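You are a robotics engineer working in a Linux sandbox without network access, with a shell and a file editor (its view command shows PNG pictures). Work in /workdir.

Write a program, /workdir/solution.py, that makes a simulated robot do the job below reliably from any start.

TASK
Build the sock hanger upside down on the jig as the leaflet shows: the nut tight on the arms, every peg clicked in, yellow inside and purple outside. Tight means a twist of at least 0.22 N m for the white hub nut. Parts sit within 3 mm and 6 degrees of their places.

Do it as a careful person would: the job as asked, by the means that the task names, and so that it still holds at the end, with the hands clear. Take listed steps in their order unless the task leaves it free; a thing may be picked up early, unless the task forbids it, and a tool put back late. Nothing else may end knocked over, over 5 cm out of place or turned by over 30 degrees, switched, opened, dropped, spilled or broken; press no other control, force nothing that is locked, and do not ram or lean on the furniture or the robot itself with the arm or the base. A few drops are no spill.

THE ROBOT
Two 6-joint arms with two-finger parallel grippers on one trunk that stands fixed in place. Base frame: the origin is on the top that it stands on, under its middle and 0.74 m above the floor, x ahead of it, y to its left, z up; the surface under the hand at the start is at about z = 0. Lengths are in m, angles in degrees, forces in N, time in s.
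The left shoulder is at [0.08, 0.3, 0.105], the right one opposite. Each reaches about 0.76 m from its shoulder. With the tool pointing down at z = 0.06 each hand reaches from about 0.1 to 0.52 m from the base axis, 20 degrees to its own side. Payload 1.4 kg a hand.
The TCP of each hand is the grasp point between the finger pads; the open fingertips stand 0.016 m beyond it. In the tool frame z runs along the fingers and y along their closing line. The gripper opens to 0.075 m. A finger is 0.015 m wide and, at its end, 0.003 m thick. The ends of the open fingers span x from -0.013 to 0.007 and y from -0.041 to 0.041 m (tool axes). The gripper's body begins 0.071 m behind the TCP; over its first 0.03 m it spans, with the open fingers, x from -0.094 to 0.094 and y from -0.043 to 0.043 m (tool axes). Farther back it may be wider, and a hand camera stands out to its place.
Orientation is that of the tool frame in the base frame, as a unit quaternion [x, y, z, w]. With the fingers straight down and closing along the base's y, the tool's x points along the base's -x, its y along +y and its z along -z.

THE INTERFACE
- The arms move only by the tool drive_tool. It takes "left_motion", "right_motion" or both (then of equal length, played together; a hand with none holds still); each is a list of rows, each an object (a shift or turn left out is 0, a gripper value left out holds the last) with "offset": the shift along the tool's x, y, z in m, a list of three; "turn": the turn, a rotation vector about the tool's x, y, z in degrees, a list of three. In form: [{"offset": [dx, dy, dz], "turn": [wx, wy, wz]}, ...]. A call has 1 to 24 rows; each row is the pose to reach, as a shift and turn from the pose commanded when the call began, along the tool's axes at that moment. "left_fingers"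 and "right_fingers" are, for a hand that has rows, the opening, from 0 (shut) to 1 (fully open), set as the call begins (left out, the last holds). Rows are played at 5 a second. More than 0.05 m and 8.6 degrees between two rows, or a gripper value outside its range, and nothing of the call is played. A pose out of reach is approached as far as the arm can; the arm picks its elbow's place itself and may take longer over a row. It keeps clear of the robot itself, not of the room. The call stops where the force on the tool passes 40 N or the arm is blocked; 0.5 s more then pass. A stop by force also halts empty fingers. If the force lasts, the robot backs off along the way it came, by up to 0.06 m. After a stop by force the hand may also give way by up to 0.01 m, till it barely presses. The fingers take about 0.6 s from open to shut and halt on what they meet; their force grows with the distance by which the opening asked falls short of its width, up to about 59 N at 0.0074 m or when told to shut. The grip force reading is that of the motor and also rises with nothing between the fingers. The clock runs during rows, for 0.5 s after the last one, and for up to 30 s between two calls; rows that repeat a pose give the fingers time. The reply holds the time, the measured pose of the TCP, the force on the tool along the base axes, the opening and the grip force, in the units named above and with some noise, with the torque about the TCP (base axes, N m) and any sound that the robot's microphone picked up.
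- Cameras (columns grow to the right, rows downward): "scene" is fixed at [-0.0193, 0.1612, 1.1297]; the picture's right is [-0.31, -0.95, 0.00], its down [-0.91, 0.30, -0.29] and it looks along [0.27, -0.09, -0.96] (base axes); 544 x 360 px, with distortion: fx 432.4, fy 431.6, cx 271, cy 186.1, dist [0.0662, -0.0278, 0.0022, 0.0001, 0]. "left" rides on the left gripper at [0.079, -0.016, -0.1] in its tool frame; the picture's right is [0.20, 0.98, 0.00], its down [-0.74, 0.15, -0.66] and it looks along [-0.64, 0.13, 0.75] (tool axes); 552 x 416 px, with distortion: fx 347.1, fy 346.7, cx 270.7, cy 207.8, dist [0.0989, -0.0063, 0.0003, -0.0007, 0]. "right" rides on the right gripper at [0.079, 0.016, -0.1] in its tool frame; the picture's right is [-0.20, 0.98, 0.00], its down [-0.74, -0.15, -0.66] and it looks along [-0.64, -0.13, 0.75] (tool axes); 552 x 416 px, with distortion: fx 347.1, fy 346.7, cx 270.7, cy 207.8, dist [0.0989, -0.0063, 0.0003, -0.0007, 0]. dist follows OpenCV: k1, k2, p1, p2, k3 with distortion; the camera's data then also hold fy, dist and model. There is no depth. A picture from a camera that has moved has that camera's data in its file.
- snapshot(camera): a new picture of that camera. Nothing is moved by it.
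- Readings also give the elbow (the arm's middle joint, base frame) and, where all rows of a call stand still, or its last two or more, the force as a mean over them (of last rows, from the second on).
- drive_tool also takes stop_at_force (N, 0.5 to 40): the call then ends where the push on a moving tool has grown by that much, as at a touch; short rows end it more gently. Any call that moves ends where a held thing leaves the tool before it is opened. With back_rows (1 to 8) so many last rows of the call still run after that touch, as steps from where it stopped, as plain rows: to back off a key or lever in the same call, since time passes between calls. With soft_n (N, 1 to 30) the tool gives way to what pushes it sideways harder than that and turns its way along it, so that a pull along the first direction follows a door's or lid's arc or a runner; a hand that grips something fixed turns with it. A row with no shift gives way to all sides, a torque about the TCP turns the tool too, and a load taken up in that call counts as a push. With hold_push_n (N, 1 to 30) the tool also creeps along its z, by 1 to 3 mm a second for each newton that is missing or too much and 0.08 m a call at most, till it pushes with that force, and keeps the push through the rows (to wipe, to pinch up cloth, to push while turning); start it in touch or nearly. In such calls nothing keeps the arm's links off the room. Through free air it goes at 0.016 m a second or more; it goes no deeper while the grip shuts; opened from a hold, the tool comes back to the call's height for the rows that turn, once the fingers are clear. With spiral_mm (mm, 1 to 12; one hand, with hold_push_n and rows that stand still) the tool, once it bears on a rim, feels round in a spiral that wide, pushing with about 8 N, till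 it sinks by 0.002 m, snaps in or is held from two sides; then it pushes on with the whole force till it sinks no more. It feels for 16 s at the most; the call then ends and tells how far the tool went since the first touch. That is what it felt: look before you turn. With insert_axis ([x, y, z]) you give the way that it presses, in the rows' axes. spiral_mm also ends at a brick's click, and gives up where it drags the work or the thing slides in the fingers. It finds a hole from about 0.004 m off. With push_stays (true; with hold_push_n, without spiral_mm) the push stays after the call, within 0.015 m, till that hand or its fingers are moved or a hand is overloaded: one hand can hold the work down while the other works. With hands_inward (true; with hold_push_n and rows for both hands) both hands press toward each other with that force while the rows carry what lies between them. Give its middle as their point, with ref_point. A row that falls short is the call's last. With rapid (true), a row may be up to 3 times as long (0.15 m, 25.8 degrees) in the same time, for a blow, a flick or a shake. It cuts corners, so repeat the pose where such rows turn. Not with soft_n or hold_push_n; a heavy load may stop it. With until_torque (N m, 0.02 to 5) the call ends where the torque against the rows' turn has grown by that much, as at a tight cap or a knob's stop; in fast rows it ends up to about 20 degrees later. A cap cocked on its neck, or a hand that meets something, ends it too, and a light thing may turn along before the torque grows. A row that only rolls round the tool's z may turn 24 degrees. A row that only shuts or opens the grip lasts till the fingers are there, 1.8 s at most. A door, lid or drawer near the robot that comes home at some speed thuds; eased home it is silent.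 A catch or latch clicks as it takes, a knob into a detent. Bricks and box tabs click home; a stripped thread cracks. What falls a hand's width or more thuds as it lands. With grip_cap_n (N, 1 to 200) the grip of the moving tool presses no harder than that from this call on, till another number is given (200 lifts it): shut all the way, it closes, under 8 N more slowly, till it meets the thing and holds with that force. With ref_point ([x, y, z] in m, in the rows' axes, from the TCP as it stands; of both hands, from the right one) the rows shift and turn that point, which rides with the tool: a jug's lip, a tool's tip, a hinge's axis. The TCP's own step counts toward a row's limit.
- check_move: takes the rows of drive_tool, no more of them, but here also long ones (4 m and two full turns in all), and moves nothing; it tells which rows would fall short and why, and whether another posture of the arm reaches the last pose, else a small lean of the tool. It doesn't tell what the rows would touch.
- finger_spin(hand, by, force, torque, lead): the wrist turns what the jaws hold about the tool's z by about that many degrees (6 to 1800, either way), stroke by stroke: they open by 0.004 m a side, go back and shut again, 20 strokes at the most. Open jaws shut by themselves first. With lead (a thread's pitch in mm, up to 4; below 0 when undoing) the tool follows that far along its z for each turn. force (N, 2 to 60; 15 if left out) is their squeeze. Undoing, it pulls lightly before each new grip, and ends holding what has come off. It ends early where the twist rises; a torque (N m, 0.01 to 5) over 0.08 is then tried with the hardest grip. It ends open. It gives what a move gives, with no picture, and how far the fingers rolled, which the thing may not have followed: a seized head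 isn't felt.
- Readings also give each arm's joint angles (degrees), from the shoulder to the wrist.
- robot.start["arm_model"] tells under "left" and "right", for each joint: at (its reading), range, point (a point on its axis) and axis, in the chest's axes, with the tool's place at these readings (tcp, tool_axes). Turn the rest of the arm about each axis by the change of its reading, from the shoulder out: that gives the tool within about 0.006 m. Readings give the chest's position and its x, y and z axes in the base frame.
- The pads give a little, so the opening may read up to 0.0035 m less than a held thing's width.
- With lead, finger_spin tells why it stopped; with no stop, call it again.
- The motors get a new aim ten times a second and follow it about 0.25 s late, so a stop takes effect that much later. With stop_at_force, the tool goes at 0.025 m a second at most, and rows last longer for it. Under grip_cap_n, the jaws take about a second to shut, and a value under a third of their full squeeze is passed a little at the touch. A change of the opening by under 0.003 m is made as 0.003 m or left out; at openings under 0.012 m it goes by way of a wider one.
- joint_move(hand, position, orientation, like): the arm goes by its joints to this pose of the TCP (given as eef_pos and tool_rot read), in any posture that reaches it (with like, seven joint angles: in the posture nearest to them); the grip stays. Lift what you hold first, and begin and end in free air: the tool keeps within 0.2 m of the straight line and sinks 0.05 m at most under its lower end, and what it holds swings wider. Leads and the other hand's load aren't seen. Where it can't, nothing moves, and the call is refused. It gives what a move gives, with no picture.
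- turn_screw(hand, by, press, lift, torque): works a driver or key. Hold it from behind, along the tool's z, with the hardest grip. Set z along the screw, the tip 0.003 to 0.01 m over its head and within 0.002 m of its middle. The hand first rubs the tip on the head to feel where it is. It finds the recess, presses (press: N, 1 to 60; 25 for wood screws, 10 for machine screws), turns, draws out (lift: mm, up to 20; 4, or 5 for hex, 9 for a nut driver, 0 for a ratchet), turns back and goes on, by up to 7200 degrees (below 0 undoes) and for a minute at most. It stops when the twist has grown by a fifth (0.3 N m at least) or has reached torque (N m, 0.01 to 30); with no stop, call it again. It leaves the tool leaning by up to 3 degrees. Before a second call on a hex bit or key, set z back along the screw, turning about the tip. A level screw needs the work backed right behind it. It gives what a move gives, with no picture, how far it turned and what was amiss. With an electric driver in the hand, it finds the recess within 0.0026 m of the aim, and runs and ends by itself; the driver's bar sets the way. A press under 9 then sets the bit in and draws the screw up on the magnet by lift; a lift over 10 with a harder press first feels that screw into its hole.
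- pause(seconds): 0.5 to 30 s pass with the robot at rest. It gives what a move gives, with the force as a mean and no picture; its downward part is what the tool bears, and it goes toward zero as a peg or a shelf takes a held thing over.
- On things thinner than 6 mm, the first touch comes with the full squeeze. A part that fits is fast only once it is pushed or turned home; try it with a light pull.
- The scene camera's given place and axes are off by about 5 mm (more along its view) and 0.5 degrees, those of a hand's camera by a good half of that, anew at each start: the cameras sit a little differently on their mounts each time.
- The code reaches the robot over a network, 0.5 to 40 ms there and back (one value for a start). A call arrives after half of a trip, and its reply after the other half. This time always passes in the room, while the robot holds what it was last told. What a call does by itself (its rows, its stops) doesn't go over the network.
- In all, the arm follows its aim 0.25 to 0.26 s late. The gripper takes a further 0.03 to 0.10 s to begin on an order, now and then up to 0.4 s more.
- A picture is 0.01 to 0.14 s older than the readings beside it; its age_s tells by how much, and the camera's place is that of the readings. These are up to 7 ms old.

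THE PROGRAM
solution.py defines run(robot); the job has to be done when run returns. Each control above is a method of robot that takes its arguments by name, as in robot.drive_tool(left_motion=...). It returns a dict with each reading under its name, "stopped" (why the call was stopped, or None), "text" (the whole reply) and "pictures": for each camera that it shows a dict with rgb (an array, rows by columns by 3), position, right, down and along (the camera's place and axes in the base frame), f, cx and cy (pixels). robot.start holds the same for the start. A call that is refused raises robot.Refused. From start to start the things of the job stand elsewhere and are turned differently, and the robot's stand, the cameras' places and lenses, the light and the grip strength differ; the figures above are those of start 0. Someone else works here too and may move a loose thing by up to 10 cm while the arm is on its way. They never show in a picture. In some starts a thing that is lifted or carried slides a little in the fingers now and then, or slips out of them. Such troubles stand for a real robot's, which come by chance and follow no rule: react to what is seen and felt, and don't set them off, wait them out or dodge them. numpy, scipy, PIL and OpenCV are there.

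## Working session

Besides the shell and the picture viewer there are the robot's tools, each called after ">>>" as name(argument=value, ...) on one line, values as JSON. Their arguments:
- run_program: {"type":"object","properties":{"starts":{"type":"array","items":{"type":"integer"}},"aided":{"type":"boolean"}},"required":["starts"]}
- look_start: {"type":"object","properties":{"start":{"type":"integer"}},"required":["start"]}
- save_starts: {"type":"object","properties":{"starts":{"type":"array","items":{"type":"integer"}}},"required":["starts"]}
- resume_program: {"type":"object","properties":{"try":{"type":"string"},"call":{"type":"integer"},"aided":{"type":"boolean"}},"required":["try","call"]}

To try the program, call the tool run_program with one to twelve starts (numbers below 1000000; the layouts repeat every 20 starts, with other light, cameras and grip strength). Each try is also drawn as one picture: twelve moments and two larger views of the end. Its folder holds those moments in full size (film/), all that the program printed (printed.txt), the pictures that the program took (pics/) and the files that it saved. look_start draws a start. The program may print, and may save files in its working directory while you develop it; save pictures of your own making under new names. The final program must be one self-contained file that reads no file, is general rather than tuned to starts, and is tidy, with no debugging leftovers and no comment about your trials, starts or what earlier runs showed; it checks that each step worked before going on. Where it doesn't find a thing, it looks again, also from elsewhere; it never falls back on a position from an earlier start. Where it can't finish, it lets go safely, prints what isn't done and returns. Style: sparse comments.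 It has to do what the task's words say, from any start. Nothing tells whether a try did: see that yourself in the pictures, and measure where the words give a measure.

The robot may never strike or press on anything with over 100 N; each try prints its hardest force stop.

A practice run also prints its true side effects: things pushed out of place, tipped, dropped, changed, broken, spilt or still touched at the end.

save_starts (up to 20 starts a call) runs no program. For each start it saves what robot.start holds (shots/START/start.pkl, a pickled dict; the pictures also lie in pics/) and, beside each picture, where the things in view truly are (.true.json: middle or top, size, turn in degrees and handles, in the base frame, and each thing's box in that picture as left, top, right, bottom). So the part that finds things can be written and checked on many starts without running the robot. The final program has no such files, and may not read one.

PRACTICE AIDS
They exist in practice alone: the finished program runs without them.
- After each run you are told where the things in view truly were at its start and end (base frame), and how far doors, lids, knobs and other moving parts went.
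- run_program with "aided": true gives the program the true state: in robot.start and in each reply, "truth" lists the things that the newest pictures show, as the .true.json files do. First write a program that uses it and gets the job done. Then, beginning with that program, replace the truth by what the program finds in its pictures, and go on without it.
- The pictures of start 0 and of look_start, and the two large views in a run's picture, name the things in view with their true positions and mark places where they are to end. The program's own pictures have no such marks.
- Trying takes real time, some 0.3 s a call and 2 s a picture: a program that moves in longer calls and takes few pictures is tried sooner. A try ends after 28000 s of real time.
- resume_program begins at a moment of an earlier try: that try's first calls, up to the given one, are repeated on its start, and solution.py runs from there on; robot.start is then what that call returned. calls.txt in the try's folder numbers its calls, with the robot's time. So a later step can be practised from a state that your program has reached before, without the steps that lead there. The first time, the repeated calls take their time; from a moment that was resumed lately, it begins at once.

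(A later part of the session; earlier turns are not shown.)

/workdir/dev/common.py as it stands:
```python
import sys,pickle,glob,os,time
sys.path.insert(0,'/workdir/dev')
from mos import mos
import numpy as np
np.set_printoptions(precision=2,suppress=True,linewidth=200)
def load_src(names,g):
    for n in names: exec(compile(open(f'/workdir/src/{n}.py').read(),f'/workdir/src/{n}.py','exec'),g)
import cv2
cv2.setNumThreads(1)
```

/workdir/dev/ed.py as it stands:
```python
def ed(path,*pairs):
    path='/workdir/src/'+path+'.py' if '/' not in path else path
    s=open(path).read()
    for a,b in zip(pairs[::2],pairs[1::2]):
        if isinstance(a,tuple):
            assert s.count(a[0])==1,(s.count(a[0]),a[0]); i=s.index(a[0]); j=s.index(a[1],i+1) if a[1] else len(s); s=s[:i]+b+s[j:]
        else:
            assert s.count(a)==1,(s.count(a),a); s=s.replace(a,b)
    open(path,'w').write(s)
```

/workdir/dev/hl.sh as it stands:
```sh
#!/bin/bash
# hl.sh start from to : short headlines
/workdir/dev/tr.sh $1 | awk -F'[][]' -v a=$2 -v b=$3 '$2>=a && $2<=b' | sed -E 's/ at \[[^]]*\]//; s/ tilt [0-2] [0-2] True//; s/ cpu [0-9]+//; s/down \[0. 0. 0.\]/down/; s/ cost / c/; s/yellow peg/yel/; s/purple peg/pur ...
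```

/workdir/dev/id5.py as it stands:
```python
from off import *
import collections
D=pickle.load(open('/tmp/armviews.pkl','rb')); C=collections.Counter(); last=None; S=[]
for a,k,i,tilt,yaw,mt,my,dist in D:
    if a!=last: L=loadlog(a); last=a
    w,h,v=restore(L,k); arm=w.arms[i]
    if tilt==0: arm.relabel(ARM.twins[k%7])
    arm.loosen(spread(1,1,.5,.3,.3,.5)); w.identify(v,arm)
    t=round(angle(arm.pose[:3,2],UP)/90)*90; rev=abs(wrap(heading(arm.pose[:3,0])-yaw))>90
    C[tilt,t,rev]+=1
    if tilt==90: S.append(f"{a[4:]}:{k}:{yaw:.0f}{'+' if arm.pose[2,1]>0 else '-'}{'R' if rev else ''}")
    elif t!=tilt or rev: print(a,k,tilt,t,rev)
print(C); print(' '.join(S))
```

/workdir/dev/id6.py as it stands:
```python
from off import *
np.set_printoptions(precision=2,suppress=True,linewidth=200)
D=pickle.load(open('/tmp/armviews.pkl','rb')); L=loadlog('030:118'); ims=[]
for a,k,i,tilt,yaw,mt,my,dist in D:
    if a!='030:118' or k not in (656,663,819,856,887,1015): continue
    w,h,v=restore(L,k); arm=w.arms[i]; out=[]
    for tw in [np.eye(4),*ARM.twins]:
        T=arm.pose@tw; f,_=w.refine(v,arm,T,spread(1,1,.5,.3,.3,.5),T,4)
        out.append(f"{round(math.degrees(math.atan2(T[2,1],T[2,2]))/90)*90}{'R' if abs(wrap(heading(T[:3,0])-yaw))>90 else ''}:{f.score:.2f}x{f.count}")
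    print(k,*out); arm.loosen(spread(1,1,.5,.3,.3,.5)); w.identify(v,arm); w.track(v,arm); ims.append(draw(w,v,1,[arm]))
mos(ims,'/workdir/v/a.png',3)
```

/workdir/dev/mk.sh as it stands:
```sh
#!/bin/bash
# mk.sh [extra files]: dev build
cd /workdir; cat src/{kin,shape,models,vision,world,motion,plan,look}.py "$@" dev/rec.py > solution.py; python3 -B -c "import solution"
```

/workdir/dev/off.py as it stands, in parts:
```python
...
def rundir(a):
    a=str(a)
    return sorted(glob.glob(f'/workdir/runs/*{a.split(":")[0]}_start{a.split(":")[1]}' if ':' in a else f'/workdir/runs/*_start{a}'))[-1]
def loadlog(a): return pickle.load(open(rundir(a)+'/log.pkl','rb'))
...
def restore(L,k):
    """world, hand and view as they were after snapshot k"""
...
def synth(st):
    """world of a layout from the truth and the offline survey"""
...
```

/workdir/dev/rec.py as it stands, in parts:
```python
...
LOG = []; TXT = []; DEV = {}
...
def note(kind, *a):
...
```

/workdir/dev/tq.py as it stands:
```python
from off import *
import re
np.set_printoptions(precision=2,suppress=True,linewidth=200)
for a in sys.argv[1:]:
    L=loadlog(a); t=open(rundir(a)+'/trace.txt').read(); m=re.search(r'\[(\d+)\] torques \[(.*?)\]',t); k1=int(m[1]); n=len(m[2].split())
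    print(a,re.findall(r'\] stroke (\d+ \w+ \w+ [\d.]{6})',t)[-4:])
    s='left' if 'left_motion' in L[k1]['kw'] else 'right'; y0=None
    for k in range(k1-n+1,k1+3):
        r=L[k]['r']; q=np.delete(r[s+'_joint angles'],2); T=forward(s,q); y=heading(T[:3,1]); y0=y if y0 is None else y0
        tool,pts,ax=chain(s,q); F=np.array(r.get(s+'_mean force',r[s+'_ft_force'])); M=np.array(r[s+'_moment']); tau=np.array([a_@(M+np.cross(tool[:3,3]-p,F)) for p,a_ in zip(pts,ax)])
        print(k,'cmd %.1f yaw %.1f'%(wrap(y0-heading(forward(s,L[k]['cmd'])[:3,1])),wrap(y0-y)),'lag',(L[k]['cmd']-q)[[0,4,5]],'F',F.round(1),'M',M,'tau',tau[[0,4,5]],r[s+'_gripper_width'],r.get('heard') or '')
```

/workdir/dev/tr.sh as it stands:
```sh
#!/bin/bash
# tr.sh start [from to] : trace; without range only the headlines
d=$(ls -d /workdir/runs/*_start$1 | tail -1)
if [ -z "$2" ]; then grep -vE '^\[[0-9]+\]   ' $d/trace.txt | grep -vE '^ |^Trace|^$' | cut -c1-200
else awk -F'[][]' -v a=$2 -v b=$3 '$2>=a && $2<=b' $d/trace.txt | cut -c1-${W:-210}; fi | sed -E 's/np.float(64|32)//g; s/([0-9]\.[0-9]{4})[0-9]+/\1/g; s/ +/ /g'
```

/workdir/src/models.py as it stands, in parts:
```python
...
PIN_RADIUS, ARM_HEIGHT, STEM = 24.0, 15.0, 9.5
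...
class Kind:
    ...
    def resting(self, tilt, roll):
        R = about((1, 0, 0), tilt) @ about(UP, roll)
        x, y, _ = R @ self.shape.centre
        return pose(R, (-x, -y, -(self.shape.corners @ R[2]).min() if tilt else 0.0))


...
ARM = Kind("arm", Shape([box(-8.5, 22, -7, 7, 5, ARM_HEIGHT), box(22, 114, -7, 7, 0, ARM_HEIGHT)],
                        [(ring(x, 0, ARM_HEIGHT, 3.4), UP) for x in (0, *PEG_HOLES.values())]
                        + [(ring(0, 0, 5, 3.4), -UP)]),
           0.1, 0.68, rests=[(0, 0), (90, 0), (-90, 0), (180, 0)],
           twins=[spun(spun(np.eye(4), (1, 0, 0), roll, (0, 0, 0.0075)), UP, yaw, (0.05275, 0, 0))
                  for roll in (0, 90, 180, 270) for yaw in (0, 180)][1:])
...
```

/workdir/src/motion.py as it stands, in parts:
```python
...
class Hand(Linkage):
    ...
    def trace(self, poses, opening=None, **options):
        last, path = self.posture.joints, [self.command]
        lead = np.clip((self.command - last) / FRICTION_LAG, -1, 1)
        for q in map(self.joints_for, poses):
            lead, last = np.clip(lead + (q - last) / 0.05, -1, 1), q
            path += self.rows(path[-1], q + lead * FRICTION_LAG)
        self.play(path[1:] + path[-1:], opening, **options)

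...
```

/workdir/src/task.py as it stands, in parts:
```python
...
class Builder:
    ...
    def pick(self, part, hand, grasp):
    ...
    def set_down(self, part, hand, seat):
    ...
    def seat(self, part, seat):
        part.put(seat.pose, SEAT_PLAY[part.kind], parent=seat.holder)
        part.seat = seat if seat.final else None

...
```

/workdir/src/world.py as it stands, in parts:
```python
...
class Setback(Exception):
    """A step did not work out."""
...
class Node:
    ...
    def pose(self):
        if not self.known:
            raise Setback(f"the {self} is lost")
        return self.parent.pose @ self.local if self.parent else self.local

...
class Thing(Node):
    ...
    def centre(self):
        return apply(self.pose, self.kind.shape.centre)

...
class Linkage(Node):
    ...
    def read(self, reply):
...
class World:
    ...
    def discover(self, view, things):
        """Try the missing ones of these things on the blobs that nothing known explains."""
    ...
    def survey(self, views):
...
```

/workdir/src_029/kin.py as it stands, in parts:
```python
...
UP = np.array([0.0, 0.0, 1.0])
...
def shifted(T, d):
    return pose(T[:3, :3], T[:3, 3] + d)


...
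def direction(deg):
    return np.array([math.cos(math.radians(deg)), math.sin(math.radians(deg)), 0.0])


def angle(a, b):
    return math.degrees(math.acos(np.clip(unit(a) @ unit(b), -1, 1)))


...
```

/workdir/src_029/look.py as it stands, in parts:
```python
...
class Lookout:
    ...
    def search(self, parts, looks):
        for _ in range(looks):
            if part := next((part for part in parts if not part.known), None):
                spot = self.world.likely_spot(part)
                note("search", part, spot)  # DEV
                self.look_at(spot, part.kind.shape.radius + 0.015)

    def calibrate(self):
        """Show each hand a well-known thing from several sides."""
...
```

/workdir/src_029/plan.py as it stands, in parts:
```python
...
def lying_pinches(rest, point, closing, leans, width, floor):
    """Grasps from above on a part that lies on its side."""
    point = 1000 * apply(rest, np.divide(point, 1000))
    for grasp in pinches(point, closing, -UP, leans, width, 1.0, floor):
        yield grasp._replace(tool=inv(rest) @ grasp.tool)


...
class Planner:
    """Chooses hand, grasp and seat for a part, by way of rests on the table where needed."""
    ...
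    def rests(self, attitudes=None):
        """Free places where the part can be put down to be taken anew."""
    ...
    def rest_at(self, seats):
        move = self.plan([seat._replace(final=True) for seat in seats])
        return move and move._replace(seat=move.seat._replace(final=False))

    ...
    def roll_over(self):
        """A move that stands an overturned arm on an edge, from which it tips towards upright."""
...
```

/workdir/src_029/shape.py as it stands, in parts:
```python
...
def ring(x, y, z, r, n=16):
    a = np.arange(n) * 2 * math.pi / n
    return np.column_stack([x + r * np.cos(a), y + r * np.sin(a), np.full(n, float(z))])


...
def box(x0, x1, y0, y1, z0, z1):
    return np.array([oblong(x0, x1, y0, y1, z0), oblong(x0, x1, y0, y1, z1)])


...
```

```bash
cd /workdir/dev && python3 -B - <<'E'
from ed import ed
ed('models','box(-8.5, 22, -7, 7, 4, ARM_HEIGHT)','box(-8.5, 22, -7, 7, 5, ARM_HEIGHT)','ring(0, 0, 4, 3.4)','ring(0, 0, 5, 3.4)')
E
python3 -B id5.py | head -n -1; python3 -B id6.py
cat > w1.py <<'E'
from off import *
L=loadlog('030:118')
for k in range(112,160):
    if 'state' not in L[k]: continue
    w,h,v=restore(L,k); w.discover(v,[w.hub]); t=[t['centre'] for t in L[k]['r']['truth'] if t['name']=='hanger hub']
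    print(k,t,w.hub.known and w.hub.centre.round(3))
E
python3 -B w1.py
```

```text
Counter({(0, 0, False): 368, (90, 90, False): 60, (180, 180, False): 9, (90, 180, False): 6, (90, 180, True): 2, (90, 90, True): 2, (90, 0, False): 1})
656 0:0.59x199 0R:0.58x196 90:0.51x182 90R:0.62x175 -180:0.62x198 180R:0.62x187 -90:0.67x215 -90R:0.62x183
663 0:0.57x307 0R:0.56x304 90:0.50x269 90R:0.49x294 -180:0.64x277 180R:0.52x293 -90:0.63x291 -90R:0.45x284
819 0:0.63x215 0R:0.61x216 90:0.47x200 90R:0.54x212 180:0.64x211 180R:0.64x201 -90:0.65x209 -90R:0.55x198
856 -90:0.63x290 90R:0.49x291 0:0.54x300 -180R:0.48x288 90:0.51x267 -90R:0.46x281 180:0.59x275 0R:0.52x307
887 0:0.57x282 0R:0.57x291 90:0.46x260 90R:0.50x272 -180:0.59x274 180R:0.59x269 -90:0.62x275 -90R:0.50x258
1015 0:0.67x237 0R:0.68x238 90:0.68x237 90R:0.77x212 -180:0.61x230 180R:0.69x222 -90:0.80x227 -90R:0.74x235
114 [[0.611, -0.382, 0.041]] [ 0.61 -0.38  0.04]
117 [[0.611, -0.382, 0.041]] False
121 [[0.611, -0.382, 0.041]] False
125 [[0.611, -0.382, 0.041]] False
128 [[0.611, -0.382, 0.041]] False
133 [[0.611, -0.382, 0.041]] False
138 [[0.611, -0.382, 0.041]] False
143 [[0.611, -0.382, 0.041]] False
149 [[0.611, -0.382, 0.041]] False
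153 [[0.611, -0.382, 0.041]] False
156 [[0.611, -0.382, 0.041]] False
159 [[0.611, -0.382, 0.041]] False
```

```bash
cd /workdir/dev && cat > n1.py <<'E'
from off import *
import re
for a in sys.argv[1:]:
    L=loadlog(a); m=re.search(r'\[(\d+)\] tight',open(rundir(a)+'/trace.txt').read())
    if not m: continue
    out=[]; last=None
    for k in range(int(m[1])-2,len(L)):
        tr=L[k].get('r',{}).get('truth') or []
        n=[t for t in tr if 'nut' in t['name']]; h=[t for t in tr if t['name']=='hanger hub']
        if n and h:
            s=(n[0]['yaw'],h[0]['yaw'],n[0]['foot_top_z'][0])
            if s!=last: out.append(f"{k}:{s[0]:.0f}/{s[1]:.0f}/{s[2]}"); last=s
    print(a,' '.join(out))
    F={}
    for e in L[-60:]:
        for t in e.get('r',{}).get('truth') or []:
            if t['name']=='hanger arm': F[round((t['yaw']+30)/60)]=t['yaw']
    print('   arms',sorted(F.values()))
E
python3 -B n1.py 030:103 030:101 030:111 030:117; python3 -B tq.py 030:103 | tail -12 | cut -c1-200; grep -E "swung|torques" ../runs/030_start103/trace.txt | cut -c1-200
```

```text
030:103 548:90/-91/0.085 703:92/-90/0.085 796:90/-91/0.085 970:90/-92/0.085 971:90/-91/0.085 979:92/-89/0.085 1012:92/-90/0.085 1179:91/-90/0.085 1209:92/-89/0.085 1243:91/-90/0.085 1244:91/-91/0.085 1248:90/-91/0.085 1276:92/-90/0.085 1277:92/-89/0.085 1278:93/-89/0.085 1279:93/-88/0.085 1300:92/-89/0.085
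   arms [-149.0, -90.0, -29.0, 30.0, 90.0, 150.0]
030:101 1089:93/88/0.085 1112:93/89/0.085 1887:94/89/0.085 1921:94/90/0.085 1928:95/90/0.085 2053:94/90/0.085 2331:93/89/0.085 2332:93/88/0.085
   arms [-150.0, -91.0, -32.0, 28.0, 89.0, 149.0]
030:111 691:142/-91/0.085 748:143/-90/0.085 755:144/-89/0.085 756:145/-89/0.085 798:144/-89/0.085 829:145/-89/0.085 984:144/-89/0.085 1108:144/-90/0.085
   arms [-148.0, -88.0, -28.0, 30.0, 92.0, 151.0]
030:117 634:144/-91/0.085 688:145/-90/0.085 748:146/-89/0.085 758:146/-90/0.085 759:145/-90/0.085 925:145/-91/0.085 975:145/-90/0.085 1039:146/-90/0.085 1247:144/-92/0.085 1248:145/-91/0.085 1250:144/-91/0.085 1253:145/-91/0.085
   arms [-150.0, -89.0, -31.0, 30.0, 92.0, 150.0]
535 cmd 9.7 yaw 7.1 lag [-0.05 -0.58 -2.74] F [ 0.  -0.1  1.3] M [0.07 0.01 0.43] tau [-0.4   0.11  0.39] 0.0333 
536 cmd 11.1 yaw 8.7 lag [ 0.01 -0.5  -2.49] F [ 0.4 -1.8  1.7] M [0.05 0.07 0.37] tau [ 0.16 -0.16  0.39] 0.0333 
537 cmd 13.0 yaw 10.8 lag [-0.03 -0.6  -2.26] F [-1.9  0.5  0.1] M [0.04 0.04 0.38] tau [-0.26  0.01  0.27] 0.033 
538 cmd 14.8 yaw 13.8 lag [ 0.12 -0.5  -0.76] F [ 0.  -1.2  1. ] M [0.12 0.02 0.09] tau [ 0.31 -0.06  0.09] 0.0325 
539 cmd 17.8 yaw 16.8 lag [-0.   -0.94 -0.91] F [ 1.2 -1.4  0.9] M [0.07 0.07 0.09] tau [ 0.2  -0.06  0.13] 0.032 
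540 cmd 20.8 yaw 19.3 lag [-0.09 -1.13 -1.45] F [ 2.2 -0.6  1.4] M [ 0.03 -0.07  0.15] tau [-0.28  0.18  0.22] 0.0315 
541 cmd 23.7 yaw 21.7 lag [-0.12 -1.36 -1.98] F [ 1.3 -0.9  2.3] M [-0.17 -0.19  0.18] tau [-0.07 -0.04  0.32] 0.0315 
542 cmd 26.7 yaw 23.6 lag [-0.02 -1.15 -3.  ] F [ 2.5 -2.5  2.8] M [0.16 0.15 0.5 ] tau [-0.04  0.02  0.54] 0.0315 
543 cmd 27.7 yaw 24.1 lag [ 0.05 -1.19 -3.43] F [ 2.2 -1.8  2. ] M [0.14 0.12 0.5 ] tau [-0.23  0.09  0.52] 0.0315 
544 cmd 28.7 yaw 24.9 lag [ 0.12 -1.13 -3.57] F [-0.8 -0.6  0.4] M [0.09 0.08 0.57] tau [-0.25  0.03  0.5 ] 0.0312 
545 cmd 25.4 yaw 24.5 lag [ 0.25 -0.53 -0.52] F [ 0.1  0.6 -0.6] M [ 0.04 -0.01  0.06] tau [-0.27  0.14  0.02] 0.0312 
546 cmd 25.4 yaw 25.1 lag [ 0.05 -0.33 -0.22] F [-0.1  0.5 -0.6] M [ 0.   -0.05  0.  ] tau [-0.16  0.09 -0.02] 0.0462 
[544] torques [0.   0.05 0.31 0.38 0.43 0.37 0.38 0.09 0.09 0.15 0.18 0.5  0.5  0.57]
[1226] swung 0.5369 0.02297
[1229] swung -0.5333 0.1481
[1232] swung 1.48 0.2122
[1257] swung 0.264 -1.557
[1260] swung 0.7334 -1.563
[1263] swung 1.002 -1.533
[1266] swung -1.359 -1.586
[1290] swung 0.1591 1.017
[1310] swung -0.6206 0.2345
```

```bash
cd /workdir && cat > dev/x_roll.py <<'E'


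def _drill(self):
    world = self.world
    self.lookout.survey(); self.lookout.calibrate()
    arm = min((a for a in world.arms if a.known), key=lambda a: min(abs(np.linalg.norm(a.centre - h.foot) - .38) for h in self.hands))
    out = []
    for n in range(8):
        try:
            self.lookout.search([arm], 8)
            t0 = angle(arm.pose[:3, 2], UP)
            for _ in range(2):
                pl = Planner(self.hands, arm)
                if t0 < 20:
                    move = pl.rest_at(pl.rests([shifted(ARM.resting(t, 0), 0.006 * UP) for t in (57, -57)]))
                    move = move and move._replace(seat=move.seat._replace(local=shifted(move.seat.local, -0.006 * UP)))
                else: move = pl.roll_over()
                if not move: raise Setback('no move')
                note('move', arm, move)
                if pl.held:
                    self.set_down(arm, move.hand, move.seat); break
                self.pick(arm, move.hand, move.grasp)
            self.lookout.search([arm], 8)
            e = next(e for e in LOG[::-1] if e['call'] == 'snapshot')
            t = min((t for t in e['r']['truth'] if t['name'] == 'hanger arm'), key=lambda t: np.linalg.norm(t['centre'] - arm.centre))
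            out.append(f"{t0:.0f}>{angle(arm.pose[:3, 2], UP):.0f}({t['tilt']})")
        except Setback as s:
            note('setback', s); out.append('x')
    print(*out)
Builder.build = _drill
Builder.undone = lambda s: ['drill']
E
dev/mk.sh src/task.py dev/x_roll.py
```

```text
(no output)
```

>>> run_program(starts=[102,106,109,112,115], aided=true)

```text
start 102: the program ran to its end; ended at 180 s after 112 calls; force stops 0; side effects: none; picture: runs/031_start102/film.png
truly, at the start (base frame, m): hanger hub middle [0.495, -0.245, 0.056], turned -90.0 degrees; hanger arm middle [0.245, 0.248, 0.008], turned 80.0 degrees; hanger arm middle [0.215, 0.014, 0.008], turned -140.0 degrees; hanger arm middle [0.438, 0.224, 0.008], turned 135.0 degrees; hanger arm middle [0.353, 0.213, 0.008], turned 80.0 degrees; hanger arm middle [0.443, 0.415, 0.008], turned 16.0 degrees; hanger arm middle [0.573, 0.316, 0.008], turned -111.0 degrees; white hub nut middle [0.459, -0.44, 0.011], turned 70.0 degrees; yellow hanger peg middle [0.277, -0.24, 0.037], turned -90.0 degrees; yellow hanger peg middle [0.325, -0.29, 0.037], turned -90.0 degrees; yellow hanger peg middle [0.277, -0.34, 0.037], turned -90.0 degrees; yellow hanger peg middle [0.325, -0.39, 0.037], turned -90.0 degrees; yellow hanger peg middle [0.373, -0.29, 0.037], turned -90.0 degrees; yellow hanger peg middle [0.373, -0.34, 0.037], turned -90.0 degrees; purple hanger peg middle [0.277, -0.29, 0.037], turned -90.0 degrees; purple hanger peg middle [0.277, -0.39, 0.037], turned -90.0 degrees
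truly, at the end (base frame, m): hanger hub middle [0.495, -0.245, 0.056], turned -90.0 degrees; hanger arm middle [0.245, 0.248, 0.008], turned 80.0 degrees; hanger arm middle [0.215, 0.014, 0.008], turned -140.0 degrees; hanger arm middle [0.438, 0.224, 0.008], turned 135.0 degrees; hanger arm middle [0.353, 0.213, 0.008], turned 80.0 degrees; hanger arm middle [0.443, 0.415, 0.008], turned 16.0 degrees; hanger arm middle [0.573, 0.316, 0.008], turned -111.0 degrees; white hub nut middle [0.459, -0.44, 0.011], turned 70.0 degrees; yellow hanger peg middle [0.277, -0.24, 0.037], turned -90.0 degrees; yellow hanger peg middle [0.325, -0.29, 0.037], turned -90.0 degrees; yellow hanger peg middle [0.277, -0.34, 0.037], turned -90.0 degrees; yellow hanger peg middle [0.325, -0.39, 0.037], turned -90.0 degrees; yellow hanger peg middle [0.373, -0.29, 0.037], turned -90.0 degrees; yellow hanger peg middle [0.373, -0.34, 0.037], turned -90.0 degrees; purple hanger peg middle [0.277, -0.29, 0.037], turned -90.0 degrees; purple hanger peg middle [0.277, -0.39, 0.037], turned -90.0 degrees
x x x x x x x x
Not done: drill
cpu 48

start 106: the program ran to its end; ended at 185 s after 115 calls; force stops 0; side effects: none; picture: runs/031_start106/film.png
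truly, at the start (base frame, m): hanger hub middle [0.184, -0.183, 0.041], turned 32.0 degrees; hanger arm middle [0.276, 0.284, 0.008], turned 27.0 degrees; hanger arm middle [0.624, 0.404, 0.008], turned -35.0 degrees; hanger arm middle [0.328, 0.415, 0.008], turned 124.0 degrees; hanger arm middle [0.534, 0.553, 0.008], turned 26.0 degrees; hanger arm middle [0.678, 0.3, 0.008], turned -154.0 degrees; hanger arm middle [0.773, 0.269, 0.008], turned -128.0 degrees; white hub nut middle [0.213, -0.233, 0.011], turned -131.0 degrees; yellow hanger peg middle [0.203, 0.094, 0.037], turned -135.0 degrees; yellow hanger peg middle [0.202, 0.025, 0.037], turned -135.0 degrees; yellow hanger peg middle [0.132, 0.023, 0.037], turned -135.0 degrees; yellow hanger peg middle [0.131, -0.046, 0.037], turned -135.0 degrees; yellow hanger peg middle [0.235, -0.009, 0.037], turned -135.0 degrees; yellow hanger peg middle [0.2, -0.045, 0.037], turned -135.0 degrees; purple hanger peg middle [0.168, 0.059, 0.037], turned -135.0 degrees; purple hanger peg middle [0.097, -0.012, 0.037], turned -135.0 degrees
truly, at the end (base frame, m): hanger hub middle [0.184, -0.183, 0.041], turned 32.0 degrees; hanger arm middle [0.276, 0.284, 0.008], turned 27.0 degrees; hanger arm middle [0.624, 0.404, 0.008], turned -35.0 degrees; hanger arm middle [0.328, 0.415, 0.008], turned 124.0 degrees; hanger arm middle [0.534, 0.553, 0.008], turned 26.0 degrees; hanger arm middle [0.678, 0.3, 0.008], turned -154.0 degrees; hanger arm middle [0.773, 0.269, 0.008], turned -128.0 degrees; white hub nut middle [0.213, -0.233, 0.011], turned -131.0 degrees; yellow hanger peg middle [0.203, 0.094, 0.037], turned -135.0 degrees; yellow hanger peg middle [0.202, 0.025, 0.037], turned -135.0 degrees; yellow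 hanger peg middle [0.132, 0.023, 0.037], turned -135.0 degrees; yellow hanger peg middle [0.131, -0.046, 0.037], turned -135.0 degrees; yellow hanger peg middle [0.235, -0.009, 0.037], turned -135.0 degrees; yellow hanger peg middle [0.2, -0.045, 0.037], turned -135.0 degrees; purple hanger peg middle [0.168, 0.059, 0.037], turned -135.0 degrees; purple hanger peg middle [0.097, -0.012, 0.037], turned -135.0 degrees
x x x x x x x x
Not done: drill
cpu 37

start 109: the program ran to its end; ended at 187 s after 115 calls; force stops 0; side effects: none; picture: runs/031_start109/film.png
truly, at the start (base frame, m): hanger hub middle [0.183, -0.238, 0.041], turned 47.0 degrees; hanger arm middle [0.533, 0.587, 0.008], turned 167.0 degrees; hanger arm middle [0.643, 0.494, 0.008], turned -110.0 degrees; hanger arm middle [0.622, 0.308, 0.008], turned 139.0 degrees; hanger arm middle [0.335, 0.501, 0.008], turned 108.0 degrees; hanger arm middle [0.725, 0.23, 0.008], turned -141.0 degrees; hanger arm middle [0.782, 0.352, 0.008], turned 55.0 degrees; white hub nut middle [0.086, -0.146, 0.011], turned -43.0 degrees; yellow hanger peg middle [0.203, 0.094, 0.037], turned -135.0 degrees; yellow hanger peg middle [0.202, 0.025, 0.037], turned -135.0 degrees; yellow hanger peg middle [0.132, 0.023, 0.037], turned -135.0 degrees; yellow hanger peg middle [0.131, -0.046, 0.037], turned -135.0 degrees; yellow hanger peg middle [0.235, -0.009, 0.037], turned -135.0 degrees; yellow hanger peg middle [0.2, -0.045, 0.037], turned -135.0 degrees; purple hanger peg middle [0.168, 0.059, 0.037], turned -135.0 degrees; purple hanger peg middle [0.097, -0.012, 0.037], turned -135.0 degrees
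truly, at the end (base frame, m): hanger hub middle [0.183, -0.238, 0.041], turned 47.0 degrees; hanger arm middle [0.533, 0.587, 0.008], turned 167.0 degrees; hanger arm middle [0.643, 0.494, 0.008], turned -110.0 degrees; hanger arm middle [0.622, 0.308, 0.008], turned 139.0 degrees; hanger arm middle [0.335, 0.501, 0.008], turned 108.0 degrees; hanger arm middle [0.725, 0.23, 0.008], turned -141.0 degrees; hanger arm middle [0.782, 0.352, 0.008], turned 55.0 degrees; white hub nut middle [0.086, -0.146, 0.011], turned -43.0 degrees; yellow hanger peg middle [0.203, 0.094, 0.037], turned -135.0 degrees; yellow hanger peg middle [0.202, 0.025, 0.037], turned -135.0 degrees; yellow hanger peg middle [0.132, 0.023, 0.037], turned -135.0 degrees; yellow hanger peg middle [0.131, -0.046, 0.037], turned -135.0 degrees; yellow hanger peg middle [0.235, -0.009, 0.037], turned -135.0 degrees; yellow hanger peg middle [0.2, -0.045, 0.037], turned -135.0 degrees; purple hanger peg middle [0.168, 0.059, 0.037], turned -135.0 degrees; purple hanger peg middle [0.097, -0.012, 0.037], turned -135.0 degrees
x x x x x x x x
Not done: drill
cpu 37

start 112: the program ran to its end; ended at 198 s after 114 calls; force stops 0; side effects: none; picture: runs/031_start112/film.png
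truly, at the start (base frame, m): hanger hub middle [0.163, 0.217, 0.041], turned -79.0 degrees; hanger arm middle [0.182, 0.289, 0.008], turned 113.0 degrees; hanger arm middle [0.578, 0.472, 0.008], turned -79.0 degrees; hanger arm middle [0.448, 0.496, 0.008], turned -80.0 degrees; hanger arm middle [0.087, 0.494, 0.008], turned -30.0 degrees; hanger arm middle [0.51, 0.521, 0.008], turned -95.0 degrees; white hub nut middle [0.515, -0.148, 0.011], turned 139.0 degrees; yellow hanger peg middle [0.277, 0.01, 0.037], turned -90.0 degrees; yellow hanger peg middle [0.325, -0.04, 0.037], turned -90.0 degrees; yellow hanger peg middle [0.277, -0.09, 0.037], turned -90.0 degrees; yellow hanger peg middle [0.325, -0.14, 0.037], turned -90.0 degrees; yellow hanger peg middle [0.373, -0.04, 0.037], turned -90.0 degrees; yellow hanger peg middle [0.373, -0.09, 0.037], turned -90.0 degrees; purple hanger peg middle [0.277, -0.04, 0.037], turned -90.0 degrees; purple hanger peg middle [0.277, -0.14, 0.037], turned -90.0 degrees; purple hanger peg middle [0.325, 0.01, 0.037], turned -90.0 degrees
truly, at the end (base frame, m): hanger hub middle [0.163, 0.217, 0.041], turned -79.0 degrees; hanger arm middle [0.182, 0.289, 0.008], turned 113.0 degrees; hanger arm middle [0.348, 0.585, 0.008], turned -134.0 degrees; hanger arm middle [0.578, 0.472, 0.008], turned -79.0 degrees; hanger arm middle [0.448, 0.496, 0.008], turned -80.0 degrees; hanger arm middle [0.087, 0.494, 0.008], turned -30.0 degrees; hanger arm middle [0.51, 0.521, 0.008], turned -95.0 degrees; white hub nut middle [0.515, -0.148, 0.011], turned 139.0 degrees; yellow hanger peg middle [0.277, 0.01, 0.037], turned -90.0 degrees; yellow hanger peg middle [0.325, -0.04, 0.037], turned -90.0 degrees; yellow hanger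 peg middle [0.277, -0.09, 0.037], turned -90.0 degrees; yellow hanger peg middle [0.325, -0.14, 0.037], turned -90.0 degrees; yellow hanger peg middle [0.373, -0.04, 0.037], turned -90.0 degrees; yellow hanger peg middle [0.373, -0.09, 0.037], turned -90.0 degrees; purple hanger peg middle [0.277, -0.04, 0.037], turned -90.0 degrees; purple hanger peg middle [0.277, -0.14, 0.037], turned -90.0 degrees
x x x x x x x x
Not done: drill
cpu 60

start 115: the program ran to its end; ended at 177 s after 113 calls; force stops 0; side effects: none; picture: runs/031_start115/film.png
truly, at the start (base frame, m): hanger hub middle [0.366, -0.322, 0.041], turned 18.0 degrees; hanger arm middle [0.278, 0.354, 0.008], turned 49.0 degrees; hanger arm middle [0.437, 0.354, 0.008], turned -75.0 degrees; hanger arm middle [0.133, 0.337, 0.008], turned -87.0 degrees; hanger arm middle [0.16, 0.188, 0.008], turned 54.0 degrees; hanger arm middle [0.535, 0.464, 0.008], turned 177.0 degrees; hanger arm middle [0.26, 0.518, 0.008], turned 158.0 degrees; white hub nut middle [0.233, -0.385, 0.011], turned 143.0 degrees; yellow hanger peg middle [0.227, -0.14, 0.037], turned -90.0 degrees; yellow hanger peg middle [0.275, -0.19, 0.037], turned -90.0 degrees; yellow hanger peg middle [0.227, -0.24, 0.037], turned -90.0 degrees; yellow hanger peg middle [0.275, -0.29, 0.037], turned -90.0 degrees; yellow hanger peg middle [0.323, -0.19, 0.037], turned -90.0 degrees; yellow hanger peg middle [0.323, -0.24, 0.037], turned -90.0 degrees; purple hanger peg middle [0.227, -0.19, 0.037], turned -90.0 degrees; purple hanger peg middle [0.227, -0.29, 0.037], turned -90.0 degrees
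truly, at the end (base frame, m): hanger hub middle [0.366, -0.322, 0.041], turned 18.0 degrees; hanger arm middle [0.278, 0.354, 0.008], turned 49.0 degrees; hanger arm middle [0.437, 0.354, 0.008], turned -75.0 degrees; hanger arm middle [0.133, 0.337, 0.008], turned -87.0 degrees; hanger arm middle [0.16, 0.188, 0.008], turned 54.0 degrees; hanger arm middle [0.535, 0.464, 0.008], turned 177.0 degrees; hanger arm middle [0.26, 0.518, 0.008], turned 158.0 degrees; white hub nut middle [0.233, -0.385, 0.011], turned 143.0 degrees; yellow hanger peg middle [0.227, -0.14, 0.037], turned -90.0 degrees; yellow hanger peg middle [0.275, -0.19, 0.037], turned -90.0 degrees; yellow hanger peg middle [0.227, -0.24, 0.037], turned -90.0 degrees; yellow hanger peg middle [0.275, -0.29, 0.037], turned -90.0 degrees; yellow hanger peg middle [0.323, -0.19, 0.037], turned -90.0 degrees; yellow hanger peg middle [0.323, -0.24, 0.037], turned -90.0 degrees; purple hanger peg middle [0.227, -0.19, 0.037], turned -90.0 degrees; purple hanger peg middle [0.227, -0.29, 0.037], turned -90.0 degrees
x x x x x x x x
Not done: drill
cpu 39
```

```bash
cd /workdir && grep -h SETBACK runs/031*/trace.txt | cut -d' ' -f2- | sort | uniq -c; cat > /tmp/pre.py <<'E'

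_ag = arm_grasps
def arm_grasps():
    yield from _ag()
    for x in (5, 56, 100): yield from lying_pinches(ARM.resting(0, 0), (x, 0, 7.5), direction(90), range(-50, 51, 10), 14, 6)
E
cat /tmp/pre.py >> dev/x_roll.py; cd dev; python3 -B - <<'E'
import off
from off import *
exec(open('/tmp/pre.py').read(),vars(off))
for st in (2,6,9,12,15):
    w,H=synth(st); arm=min((a for a in w.arms if a.known), key=lambda a: min(abs(np.linalg.norm(a.centre - h.foot) - .38) for h in H))
    pl=Planner(H,arm); m=pl.rest_at(pl.rests([shifted(ARM.resting(t, 0), 0.006 * UP) for t in (57, -57)])); print(st,m and m.cost)
E
cd ..; dev/mk.sh src/task.py dev/x_roll.py
```

```text
     40 SETBACK no move []
2 5.8605556
6 5.9094496
9 5.8947377
12 5.956466
15 6.0636683
```

>>> run_program(starts=[102,106,109,115], aided=true)

```text
start 102: the program ran to its end; ended at 418 s after 281 calls; force stops 0; side effects: none; picture: runs/032_start102/film.png
truly, at the start (base frame, m): hanger hub middle [0.495, -0.245, 0.056], turned -90.0 degrees; hanger arm middle [0.245, 0.248, 0.008], turned 80.0 degrees; hanger arm middle [0.215, 0.014, 0.008], turned -140.0 degrees; hanger arm middle [0.438, 0.224, 0.008], turned 135.0 degrees; hanger arm middle [0.353, 0.213, 0.008], turned 80.0 degrees; hanger arm middle [0.443, 0.415, 0.008], turned 16.0 degrees; hanger arm middle [0.573, 0.316, 0.008], turned -111.0 degrees; white hub nut middle [0.459, -0.44, 0.011], turned 70.0 degrees; yellow hanger peg middle [0.277, -0.24, 0.037], turned -90.0 degrees; yellow hanger peg middle [0.325, -0.29, 0.037], turned -90.0 degrees; yellow hanger peg middle [0.277, -0.34, 0.037], turned -90.0 degrees; yellow hanger peg middle [0.325, -0.39, 0.037], turned -90.0 degrees; yellow hanger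 peg middle [0.373, -0.29, 0.037], turned -90.0 degrees; yellow hanger peg middle [0.373, -0.34, 0.037], turned -90.0 degrees; purple hanger peg middle [0.277, -0.29, 0.037], turned -90.0 degrees; purple hanger peg middle [0.277, -0.39, 0.037], turned -90.0 degrees
truly, at the end (base frame, m): hanger hub middle [0.495, -0.245, 0.056], turned -90.0 degrees; hanger arm middle [0.245, 0.248, 0.008], turned 80.0 degrees; hanger arm middle [0.215, 0.014, 0.008], turned -140.0 degrees; hanger arm middle [0.4, -0.061, 0.077], turned 58.0 degrees; hanger arm middle [0.443, 0.415, 0.008], turned 16.0 degrees; hanger arm middle [0.573, 0.316, 0.008], turned -111.0 degrees; white hub nut middle [0.459, -0.44, 0.011], turned 70.0 degrees; yellow hanger peg middle [0.277, -0.24, 0.037], turned -90.0 degrees; yellow hanger peg middle [0.325, -0.29, 0.037], turned -90.0 degrees; yellow hanger peg middle [0.277, -0.34, 0.037], turned -90.0 degrees; yellow hanger peg middle [0.325, -0.39, 0.037], turned -90.0 degrees; yellow hanger peg middle [0.373, -0.29, 0.037], turned -90.0 degrees; yellow hanger peg middle [0.373, -0.34, 0.037], turned -90.0 degrees; purple hanger peg middle [0.277, -0.29, 0.037], turned -90.0 degrees; purple hanger peg middle [0.277, -0.39, 0.037], turned -90.0 degrees; purple hanger peg middle [0.325, -0.24, 0.037], turned -90.0 degrees
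0>90(90) x 90>90(0) x 0>90(90) x x x
Not done: drill
cpu 60

start 106: the program ran to its end; ended at 341 s after 212 calls; force stops 0; side effects: none; picture: runs/032_start106/film.png
truly, at the start (base frame, m): hanger hub middle [0.184, -0.183, 0.041], turned 32.0 degrees; hanger arm middle [0.276, 0.284, 0.008], turned 27.0 degrees; hanger arm middle [0.624, 0.404, 0.008], turned -35.0 degrees; hanger arm middle [0.328, 0.415, 0.008], turned 124.0 degrees; hanger arm middle [0.534, 0.553, 0.008], turned 26.0 degrees; hanger arm middle [0.678, 0.3, 0.008], turned -154.0 degrees; hanger arm middle [0.773, 0.269, 0.008], turned -128.0 degrees; white hub nut middle [0.213, -0.233, 0.011], turned -131.0 degrees; yellow hanger peg middle [0.203, 0.094, 0.037], turned -135.0 degrees; yellow hanger peg middle [0.202, 0.025, 0.037], turned -135.0 degrees; yellow hanger peg middle [0.132, 0.023, 0.037], turned -135.0 degrees; yellow hanger peg middle [0.131, -0.046, 0.037], turned -135.0 degrees; yellow hanger peg middle [0.235, -0.009, 0.037], turned -135.0 degrees; yellow hanger peg middle [0.2, -0.045, 0.037], turned -135.0 degrees; purple hanger peg middle [0.168, 0.059, 0.037], turned -135.0 degrees; purple hanger peg middle [0.097, -0.012, 0.037], turned -135.0 degrees
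truly, at the end (base frame, m): hanger hub middle [0.184, -0.183, 0.041], turned 32.0 degrees; hanger arm middle [0.276, 0.284, 0.008], turned 27.0 degrees; hanger arm middle [0.624, 0.404, 0.008], turned -35.0 degrees; hanger arm middle [0.511, 0.211, 0.077], turned 88.0 degrees; hanger arm middle [0.534, 0.553, 0.008], turned 26.0 degrees; hanger arm middle [0.678, 0.3, 0.008], turned -154.0 degrees; hanger arm middle [0.773, 0.269, 0.008], turned -128.0 degrees; white hub nut middle [0.213, -0.233, 0.011], turned -131.0 degrees; yellow hanger peg middle [0.203, 0.094, 0.037], turned -135.0 degrees; yellow hanger peg middle [0.202, 0.025, 0.037], turned -135.0 degrees; yellow hanger peg middle [0.132, 0.023, 0.037], turned -135.0 degrees; yellow hanger peg middle [0.131, -0.046, 0.037], turned -135.0 degrees; yellow hanger peg middle [0.235, -0.009, 0.037], turned -135.0 degrees; yellow hanger peg middle [0.2, -0.045, 0.037], turned -135.0 degrees; purple hanger peg middle [0.168, 0.059, 0.037], turned -135.0 degrees; purple hanger peg middle [0.097, -0.012, 0.037], turned -135.0 degrees
0>90(90) 90>90(0) x 0>90(90) x x x x
Not done: drill
cpu 51

start 109: the program ran to its end; ended at 239 s after 146 calls; force stops 0; side effects: none; picture: runs/032_start109/film.png
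truly, at the start (base frame, m): hanger hub middle [0.183, -0.238, 0.041], turned 47.0 degrees; hanger arm middle [0.533, 0.587, 0.008], turned 167.0 degrees; hanger arm middle [0.643, 0.494, 0.008], turned -110.0 degrees; hanger arm middle [0.622, 0.308, 0.008], turned 139.0 degrees; hanger arm middle [0.335, 0.501, 0.008], turned 108.0 degrees; hanger arm middle [0.725, 0.23, 0.008], turned -141.0 degrees; hanger arm middle [0.782, 0.352, 0.008], turned 55.0 degrees; white hub nut middle [0.086, -0.146, 0.011], turned -43.0 degrees; yellow hanger peg middle [0.203, 0.094, 0.037], turned -135.0 degrees; yellow hanger peg middle [0.202, 0.025, 0.037], turned -135.0 degrees; yellow hanger peg middle [0.132, 0.023, 0.037], turned -135.0 degrees; yellow hanger peg middle [0.131, -0.046, 0.037], turned -135.0 degrees; yellow hanger peg middle [0.235, -0.009, 0.037], turned -135.0 degrees; yellow hanger peg middle [0.2, -0.045, 0.037], turned -135.0 degrees; purple hanger peg middle [0.168, 0.059, 0.037], turned -135.0 degrees; purple hanger peg middle [0.097, -0.012, 0.037], turned -135.0 degrees
truly, at the end (base frame, m): hanger hub middle [0.183, -0.238, 0.041], turned 47.0 degrees; hanger arm middle [0.533, 0.587, 0.008], turned 167.0 degrees; hanger arm middle [0.643, 0.494, 0.008], turned -110.0 degrees; hanger arm middle [0.622, 0.308, 0.008], turned 139.0 degrees; hanger arm middle [0.527, 0.195, 0.077], turned -90.0 degrees; hanger arm middle [0.725, 0.23, 0.008], turned -141.0 degrees; hanger arm middle [0.782, 0.352, 0.008], turned 55.0 degrees; white hub nut middle [0.086, -0.146, 0.011], turned -43.0 degrees; yellow hanger peg middle [0.203, 0.094, 0.037], turned -135.0 degrees; yellow hanger peg middle [0.202, 0.025, 0.037], turned -135.0 degrees; yellow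 hanger peg middle [0.132, 0.023, 0.037], turned -135.0 degrees; yellow hanger peg middle [0.131, -0.046, 0.037], turned -135.0 degrees; yellow hanger peg middle [0.235, -0.009, 0.037], turned -135.0 degrees; yellow hanger peg middle [0.2, -0.045, 0.037], turned -135.0 degrees; purple hanger peg middle [0.168, 0.059, 0.037], turned -135.0 degrees; purple hanger peg middle [0.097, -0.012, 0.037], turned -135.0 degrees
0>90(90) x x x x x x x
Not done: drill
cpu 44

start 115: the program ran to its end; ended at 440 s after 293 calls; force stops 0; side effects: none; picture: runs/032_start115/film.png
truly, at the start (base frame, m): hanger hub middle [0.366, -0.322, 0.041], turned 18.0 degrees; hanger arm middle [0.278, 0.354, 0.008], turned 49.0 degrees; hanger arm middle [0.437, 0.354, 0.008], turned -75.0 degrees; hanger arm middle [0.133, 0.337, 0.008], turned -87.0 degrees; hanger arm middle [0.16, 0.188, 0.008], turned 54.0 degrees; hanger arm middle [0.535, 0.464, 0.008], turned 177.0 degrees; hanger arm middle [0.26, 0.518, 0.008], turned 158.0 degrees; white hub nut middle [0.233, -0.385, 0.011], turned 143.0 degrees; yellow hanger peg middle [0.227, -0.14, 0.037], turned -90.0 degrees; yellow hanger peg middle [0.275, -0.19, 0.037], turned -90.0 degrees; yellow hanger peg middle [0.227, -0.24, 0.037], turned -90.0 degrees; yellow hanger peg middle [0.275, -0.29, 0.037], turned -90.0 degrees; yellow hanger peg middle [0.323, -0.19, 0.037], turned -90.0 degrees; yellow hanger peg middle [0.323, -0.24, 0.037], turned -90.0 degrees; purple hanger peg middle [0.227, -0.19, 0.037], turned -90.0 degrees; purple hanger peg middle [0.227, -0.29, 0.037], turned -90.0 degrees
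truly, at the end (base frame, m): hanger hub middle [0.366, -0.322, 0.041], turned 18.0 degrees; hanger arm middle [0.278, 0.354, 0.008], turned 49.0 degrees; hanger arm middle [0.415, 0.546, 0.008], turned 120.0 degrees; hanger arm middle [0.133, 0.337, 0.008], turned -87.0 degrees; hanger arm middle [0.16, 0.188, 0.008], turned 54.0 degrees; hanger arm middle [0.535, 0.464, 0.008], turned 177.0 degrees; hanger arm middle [0.26, 0.518, 0.008], turned 158.0 degrees; white hub nut middle [0.233, -0.385, 0.011], turned 143.0 degrees; yellow hanger peg middle [0.227, -0.14, 0.037], turned -90.0 degrees; yellow hanger peg middle [0.275, -0.19, 0.037], turned -90.0 degrees; yellow hanger peg middle [0.227, -0.24, 0.037], turned -90.0 degrees; yellow hanger peg middle [0.275, -0.29, 0.037], turned -90.0 degrees; yellow hanger peg middle [0.323, -0.19, 0.037], turned -90.0 degrees; yellow hanger peg middle [0.323, -0.24, 0.037], turned -90.0 degrees; purple hanger peg middle [0.227, -0.19, 0.037], turned -90.0 degrees; purple hanger peg middle [0.227, -0.29, 0.037], turned -90.0 degrees
0>90(90) x x x 90>0(0) 0>90(90) x 90>0(0)
Not done: drill
cpu 53
```

```bash
cd /workdir; for s in 102 106 109 115; do echo == $s; dev/hl.sh $s 105 400 | grep -v "changed\|gripped" | uniq -f1 | cut -c1-135; done
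```

```text
== 102
[110] PICK arm [0.44 0.22 0.01] left c5.792 w 0.014 lean 0 57 to [ 0.41 -0. 0.08] tilt 0 57 False
[127] PUT arm [0.44 0.22 0.02] left c4.599 w 0.0134 lean 1 57 to [ 0.39 -0.04 0.08] tilt 1 57 False
[140] PICK arm [ 0.34 -0.06 0.08] right c5.931 w 0.0145 lean 10 58 to [0.41 0.03 0.07] tilt 90 33 False
[149] gone arm 0.0
[150] SETBACK the arm lies otherwise than thought ['pick', 'approach', 'tool']
[150] search arm [ 0.35 -0.09 0.08]
[154] search arm [ 0.41 -0.06 0.08]
[157] search arm [ 0.34 -0.11 0.08]
[160] search arm [ 0.41 -0.06 0.08]
[163] PICK arm [ 0.4 -0.07 0.08] right c5.934 w 0.0145 lean 10 58 to [0.47 0.03 0.07] tilt 90 33 False
[178] PUT arm [ 0.4 -0.07 0.09] right c4.622 w 0.0143 lean 10 58 to [ 0.47 -0.03 0.07] tilt 90 33 False
[191] PICK arm [ 0.43 -0. 0.08] left c6.015 w 0.0145 lean 10 58 to [ 0.39 -0.1 0.07] tilt 90 33 False
[200] SETBACK the arm lies otherwise than thought ['pick', 'approach', 'tool']
[200] PICK arm [ 0.43 -0. 0.08] left c6.011 w 0.014 lean 10 58 to [ 0.39 -0.11 0.08] tilt 0 57 False
[215] PUT arm [ 0.43 -0. 0.09] left c4.53 w 0.0134 lean 10 58 to [ 0.38 -0.11 0.08] tilt 0 57 False
[228] PICK arm [ 0.4 -0.06 0.08] right c6.018 w 0.0145 lean 10 58 to [0.32 0.08 0.07] tilt 90 33 False
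[247] SETBACK the grip on the arm failed ['pick']
[247] PICK arm [ 0.4 -0.06 0.08] right c5.986 w 0.0145 lean 10 58 to [0.38 0.04 0.07] tilt 90 33 False
[263] SETBACK the grip on the arm failed ['pick']
[263] PICK arm [ 0.4 -0.06 0.08] right c5.986 w 0.0145 lean 10 58 to [0.37 0.08 0.07] tilt 90 33 False
[279] SETBACK the grip on the arm failed ['pick']
== 106
[112] PICK arm [0.33 0.42 0.01] left c5.896 w 0.014 lean 0 57 to [0.42 0.06 0.08] tilt 0 57 False
[131] PUT arm [0.33 0.42 0.02] left c4.613 w 0.0133 lean 0 57 to [0.46 0.16 0.08] tilt 0 57 False
[145] PICK arm [0.43 0.12 0.08] right c6.523 w 0.0145 lean 20 59 to [0.51 0.25 0.07] tilt 90 33 False
[162] PUT arm [0.43 0.12 0.09] right c4.896 w 0.0139 lean 20 60 to [0.53 0.22 0.07] tilt 90 33 False
[175] PICK arm [0.47 0.22 0.08] left c5.975 w 0.0145 lean 10 58 to [0.52 0.14 0.07] tilt 90 33 False
[182] SETBACK the arm lies otherwise than thought ['pick', 'approach', 'tool']
[182] PICK arm [0.47 0.22 0.08] left c5.978 w 0.014 lean 10 58 to [0.54 0.14 0.08] tilt 0 57 False
[197] PUT arm [0.47 0.22 0.09] left c4.574 w 0.0133 lean 10 57 to [0.53 0.16 0.08] tilt 0 57 False
[210] SETBACK no move []
== 109
[112] PICK arm [0.34 0.5 0.01] left c5.905 w 0.014 lean 0 57 to [0.44 0.07 0.08] tilt 0 57 False
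[130] PUT arm [0.34 0.5 0.02] left c4.578 w 0.0129 lean 0 57 to [0.54 0.25 0.08] tilt 1 57 False
[144] SETBACK no move []
== 115
[111] PICK arm [0.43 0.36 0.01] left c6.082 w 0.014 lean 0 57 to [0.4 0.16 0.08] tilt 0 57 False
[129] slip 0.7302 0.8391 ((0.0046), 1.3392)
[129] PUT arm [0.43 0.36 0.02] left c4.502 w 0.0134 lean 0 55 to [0.45 0.5 0.01] tilt 2 57 False
[143] PICK arm [0.41 0.54 0.01] left c6.185 w 0.0145 lean 0 57 to [0.38 0.09 0.07] tilt 90 33 False
[147] SETBACK the arm lies otherwise than thought ['pick', 'approach', 'tool']
[147] PICK arm [0.41 0.54 0.01] left c6.178 w 0.0145 lean 0 57 to [0.39 0.12 0.07] tilt 90 33 False
[164] SETBACK the grip on the arm failed ['pick']
[164] PICK arm [0.41 0.54 0.01] left c6.152 w 0.0145 lean 0 57 to [0.39 0.09 0.07] tilt 90 33 False
[180] SETBACK the grip on the arm failed ['pick']
[180] PICK arm [0.41 0.54 0.01] left c6.231 w 0.0145 lean 0 57 to [0.37 0.58 0. ] tilt 90 33 False
[196] PUT arm [0.42 0.54 0.02] left c4.711 w 0.0142 lean 1 58 to [0.41 0.12 0.07] tilt 91 33 False
[210] PICK arm [0.38 0.08 0.08] right c6.269 w 0.014 lean 20 59 to [0.39 0.17 0.08] tilt 0 57 False
[227] PUT arm [0.38 0.08 0.09] right c4.731 w 0.0133 lean 20 59 to [0.36 0.21 0.08] tilt 0 57 False
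[240] PICK arm [0.38 0.16 0.08] left c6.074 w 0.0145 lean 10 58 to [0.38 0.09 0.07] tilt 90 33 False
[256] SETBACK the arm lies otherwise than thought ['pick', 'approach', 'tool']
[256] search arm [0.39 0.16 0.08]
[259] search arm [0.48 0.16 0.01]
[262] PICK arm [0.39 0.16 0.08] left c6.197 w 0.0145 lean 10 58 to [0.44 0.49 0. ] tilt 90 33 False
[277] PUT arm [0.38 0.16 0.09] left c4.704 w 0.0142 lean 10 58 to [0.44 0.51 0. ] tilt 90 33 False
```

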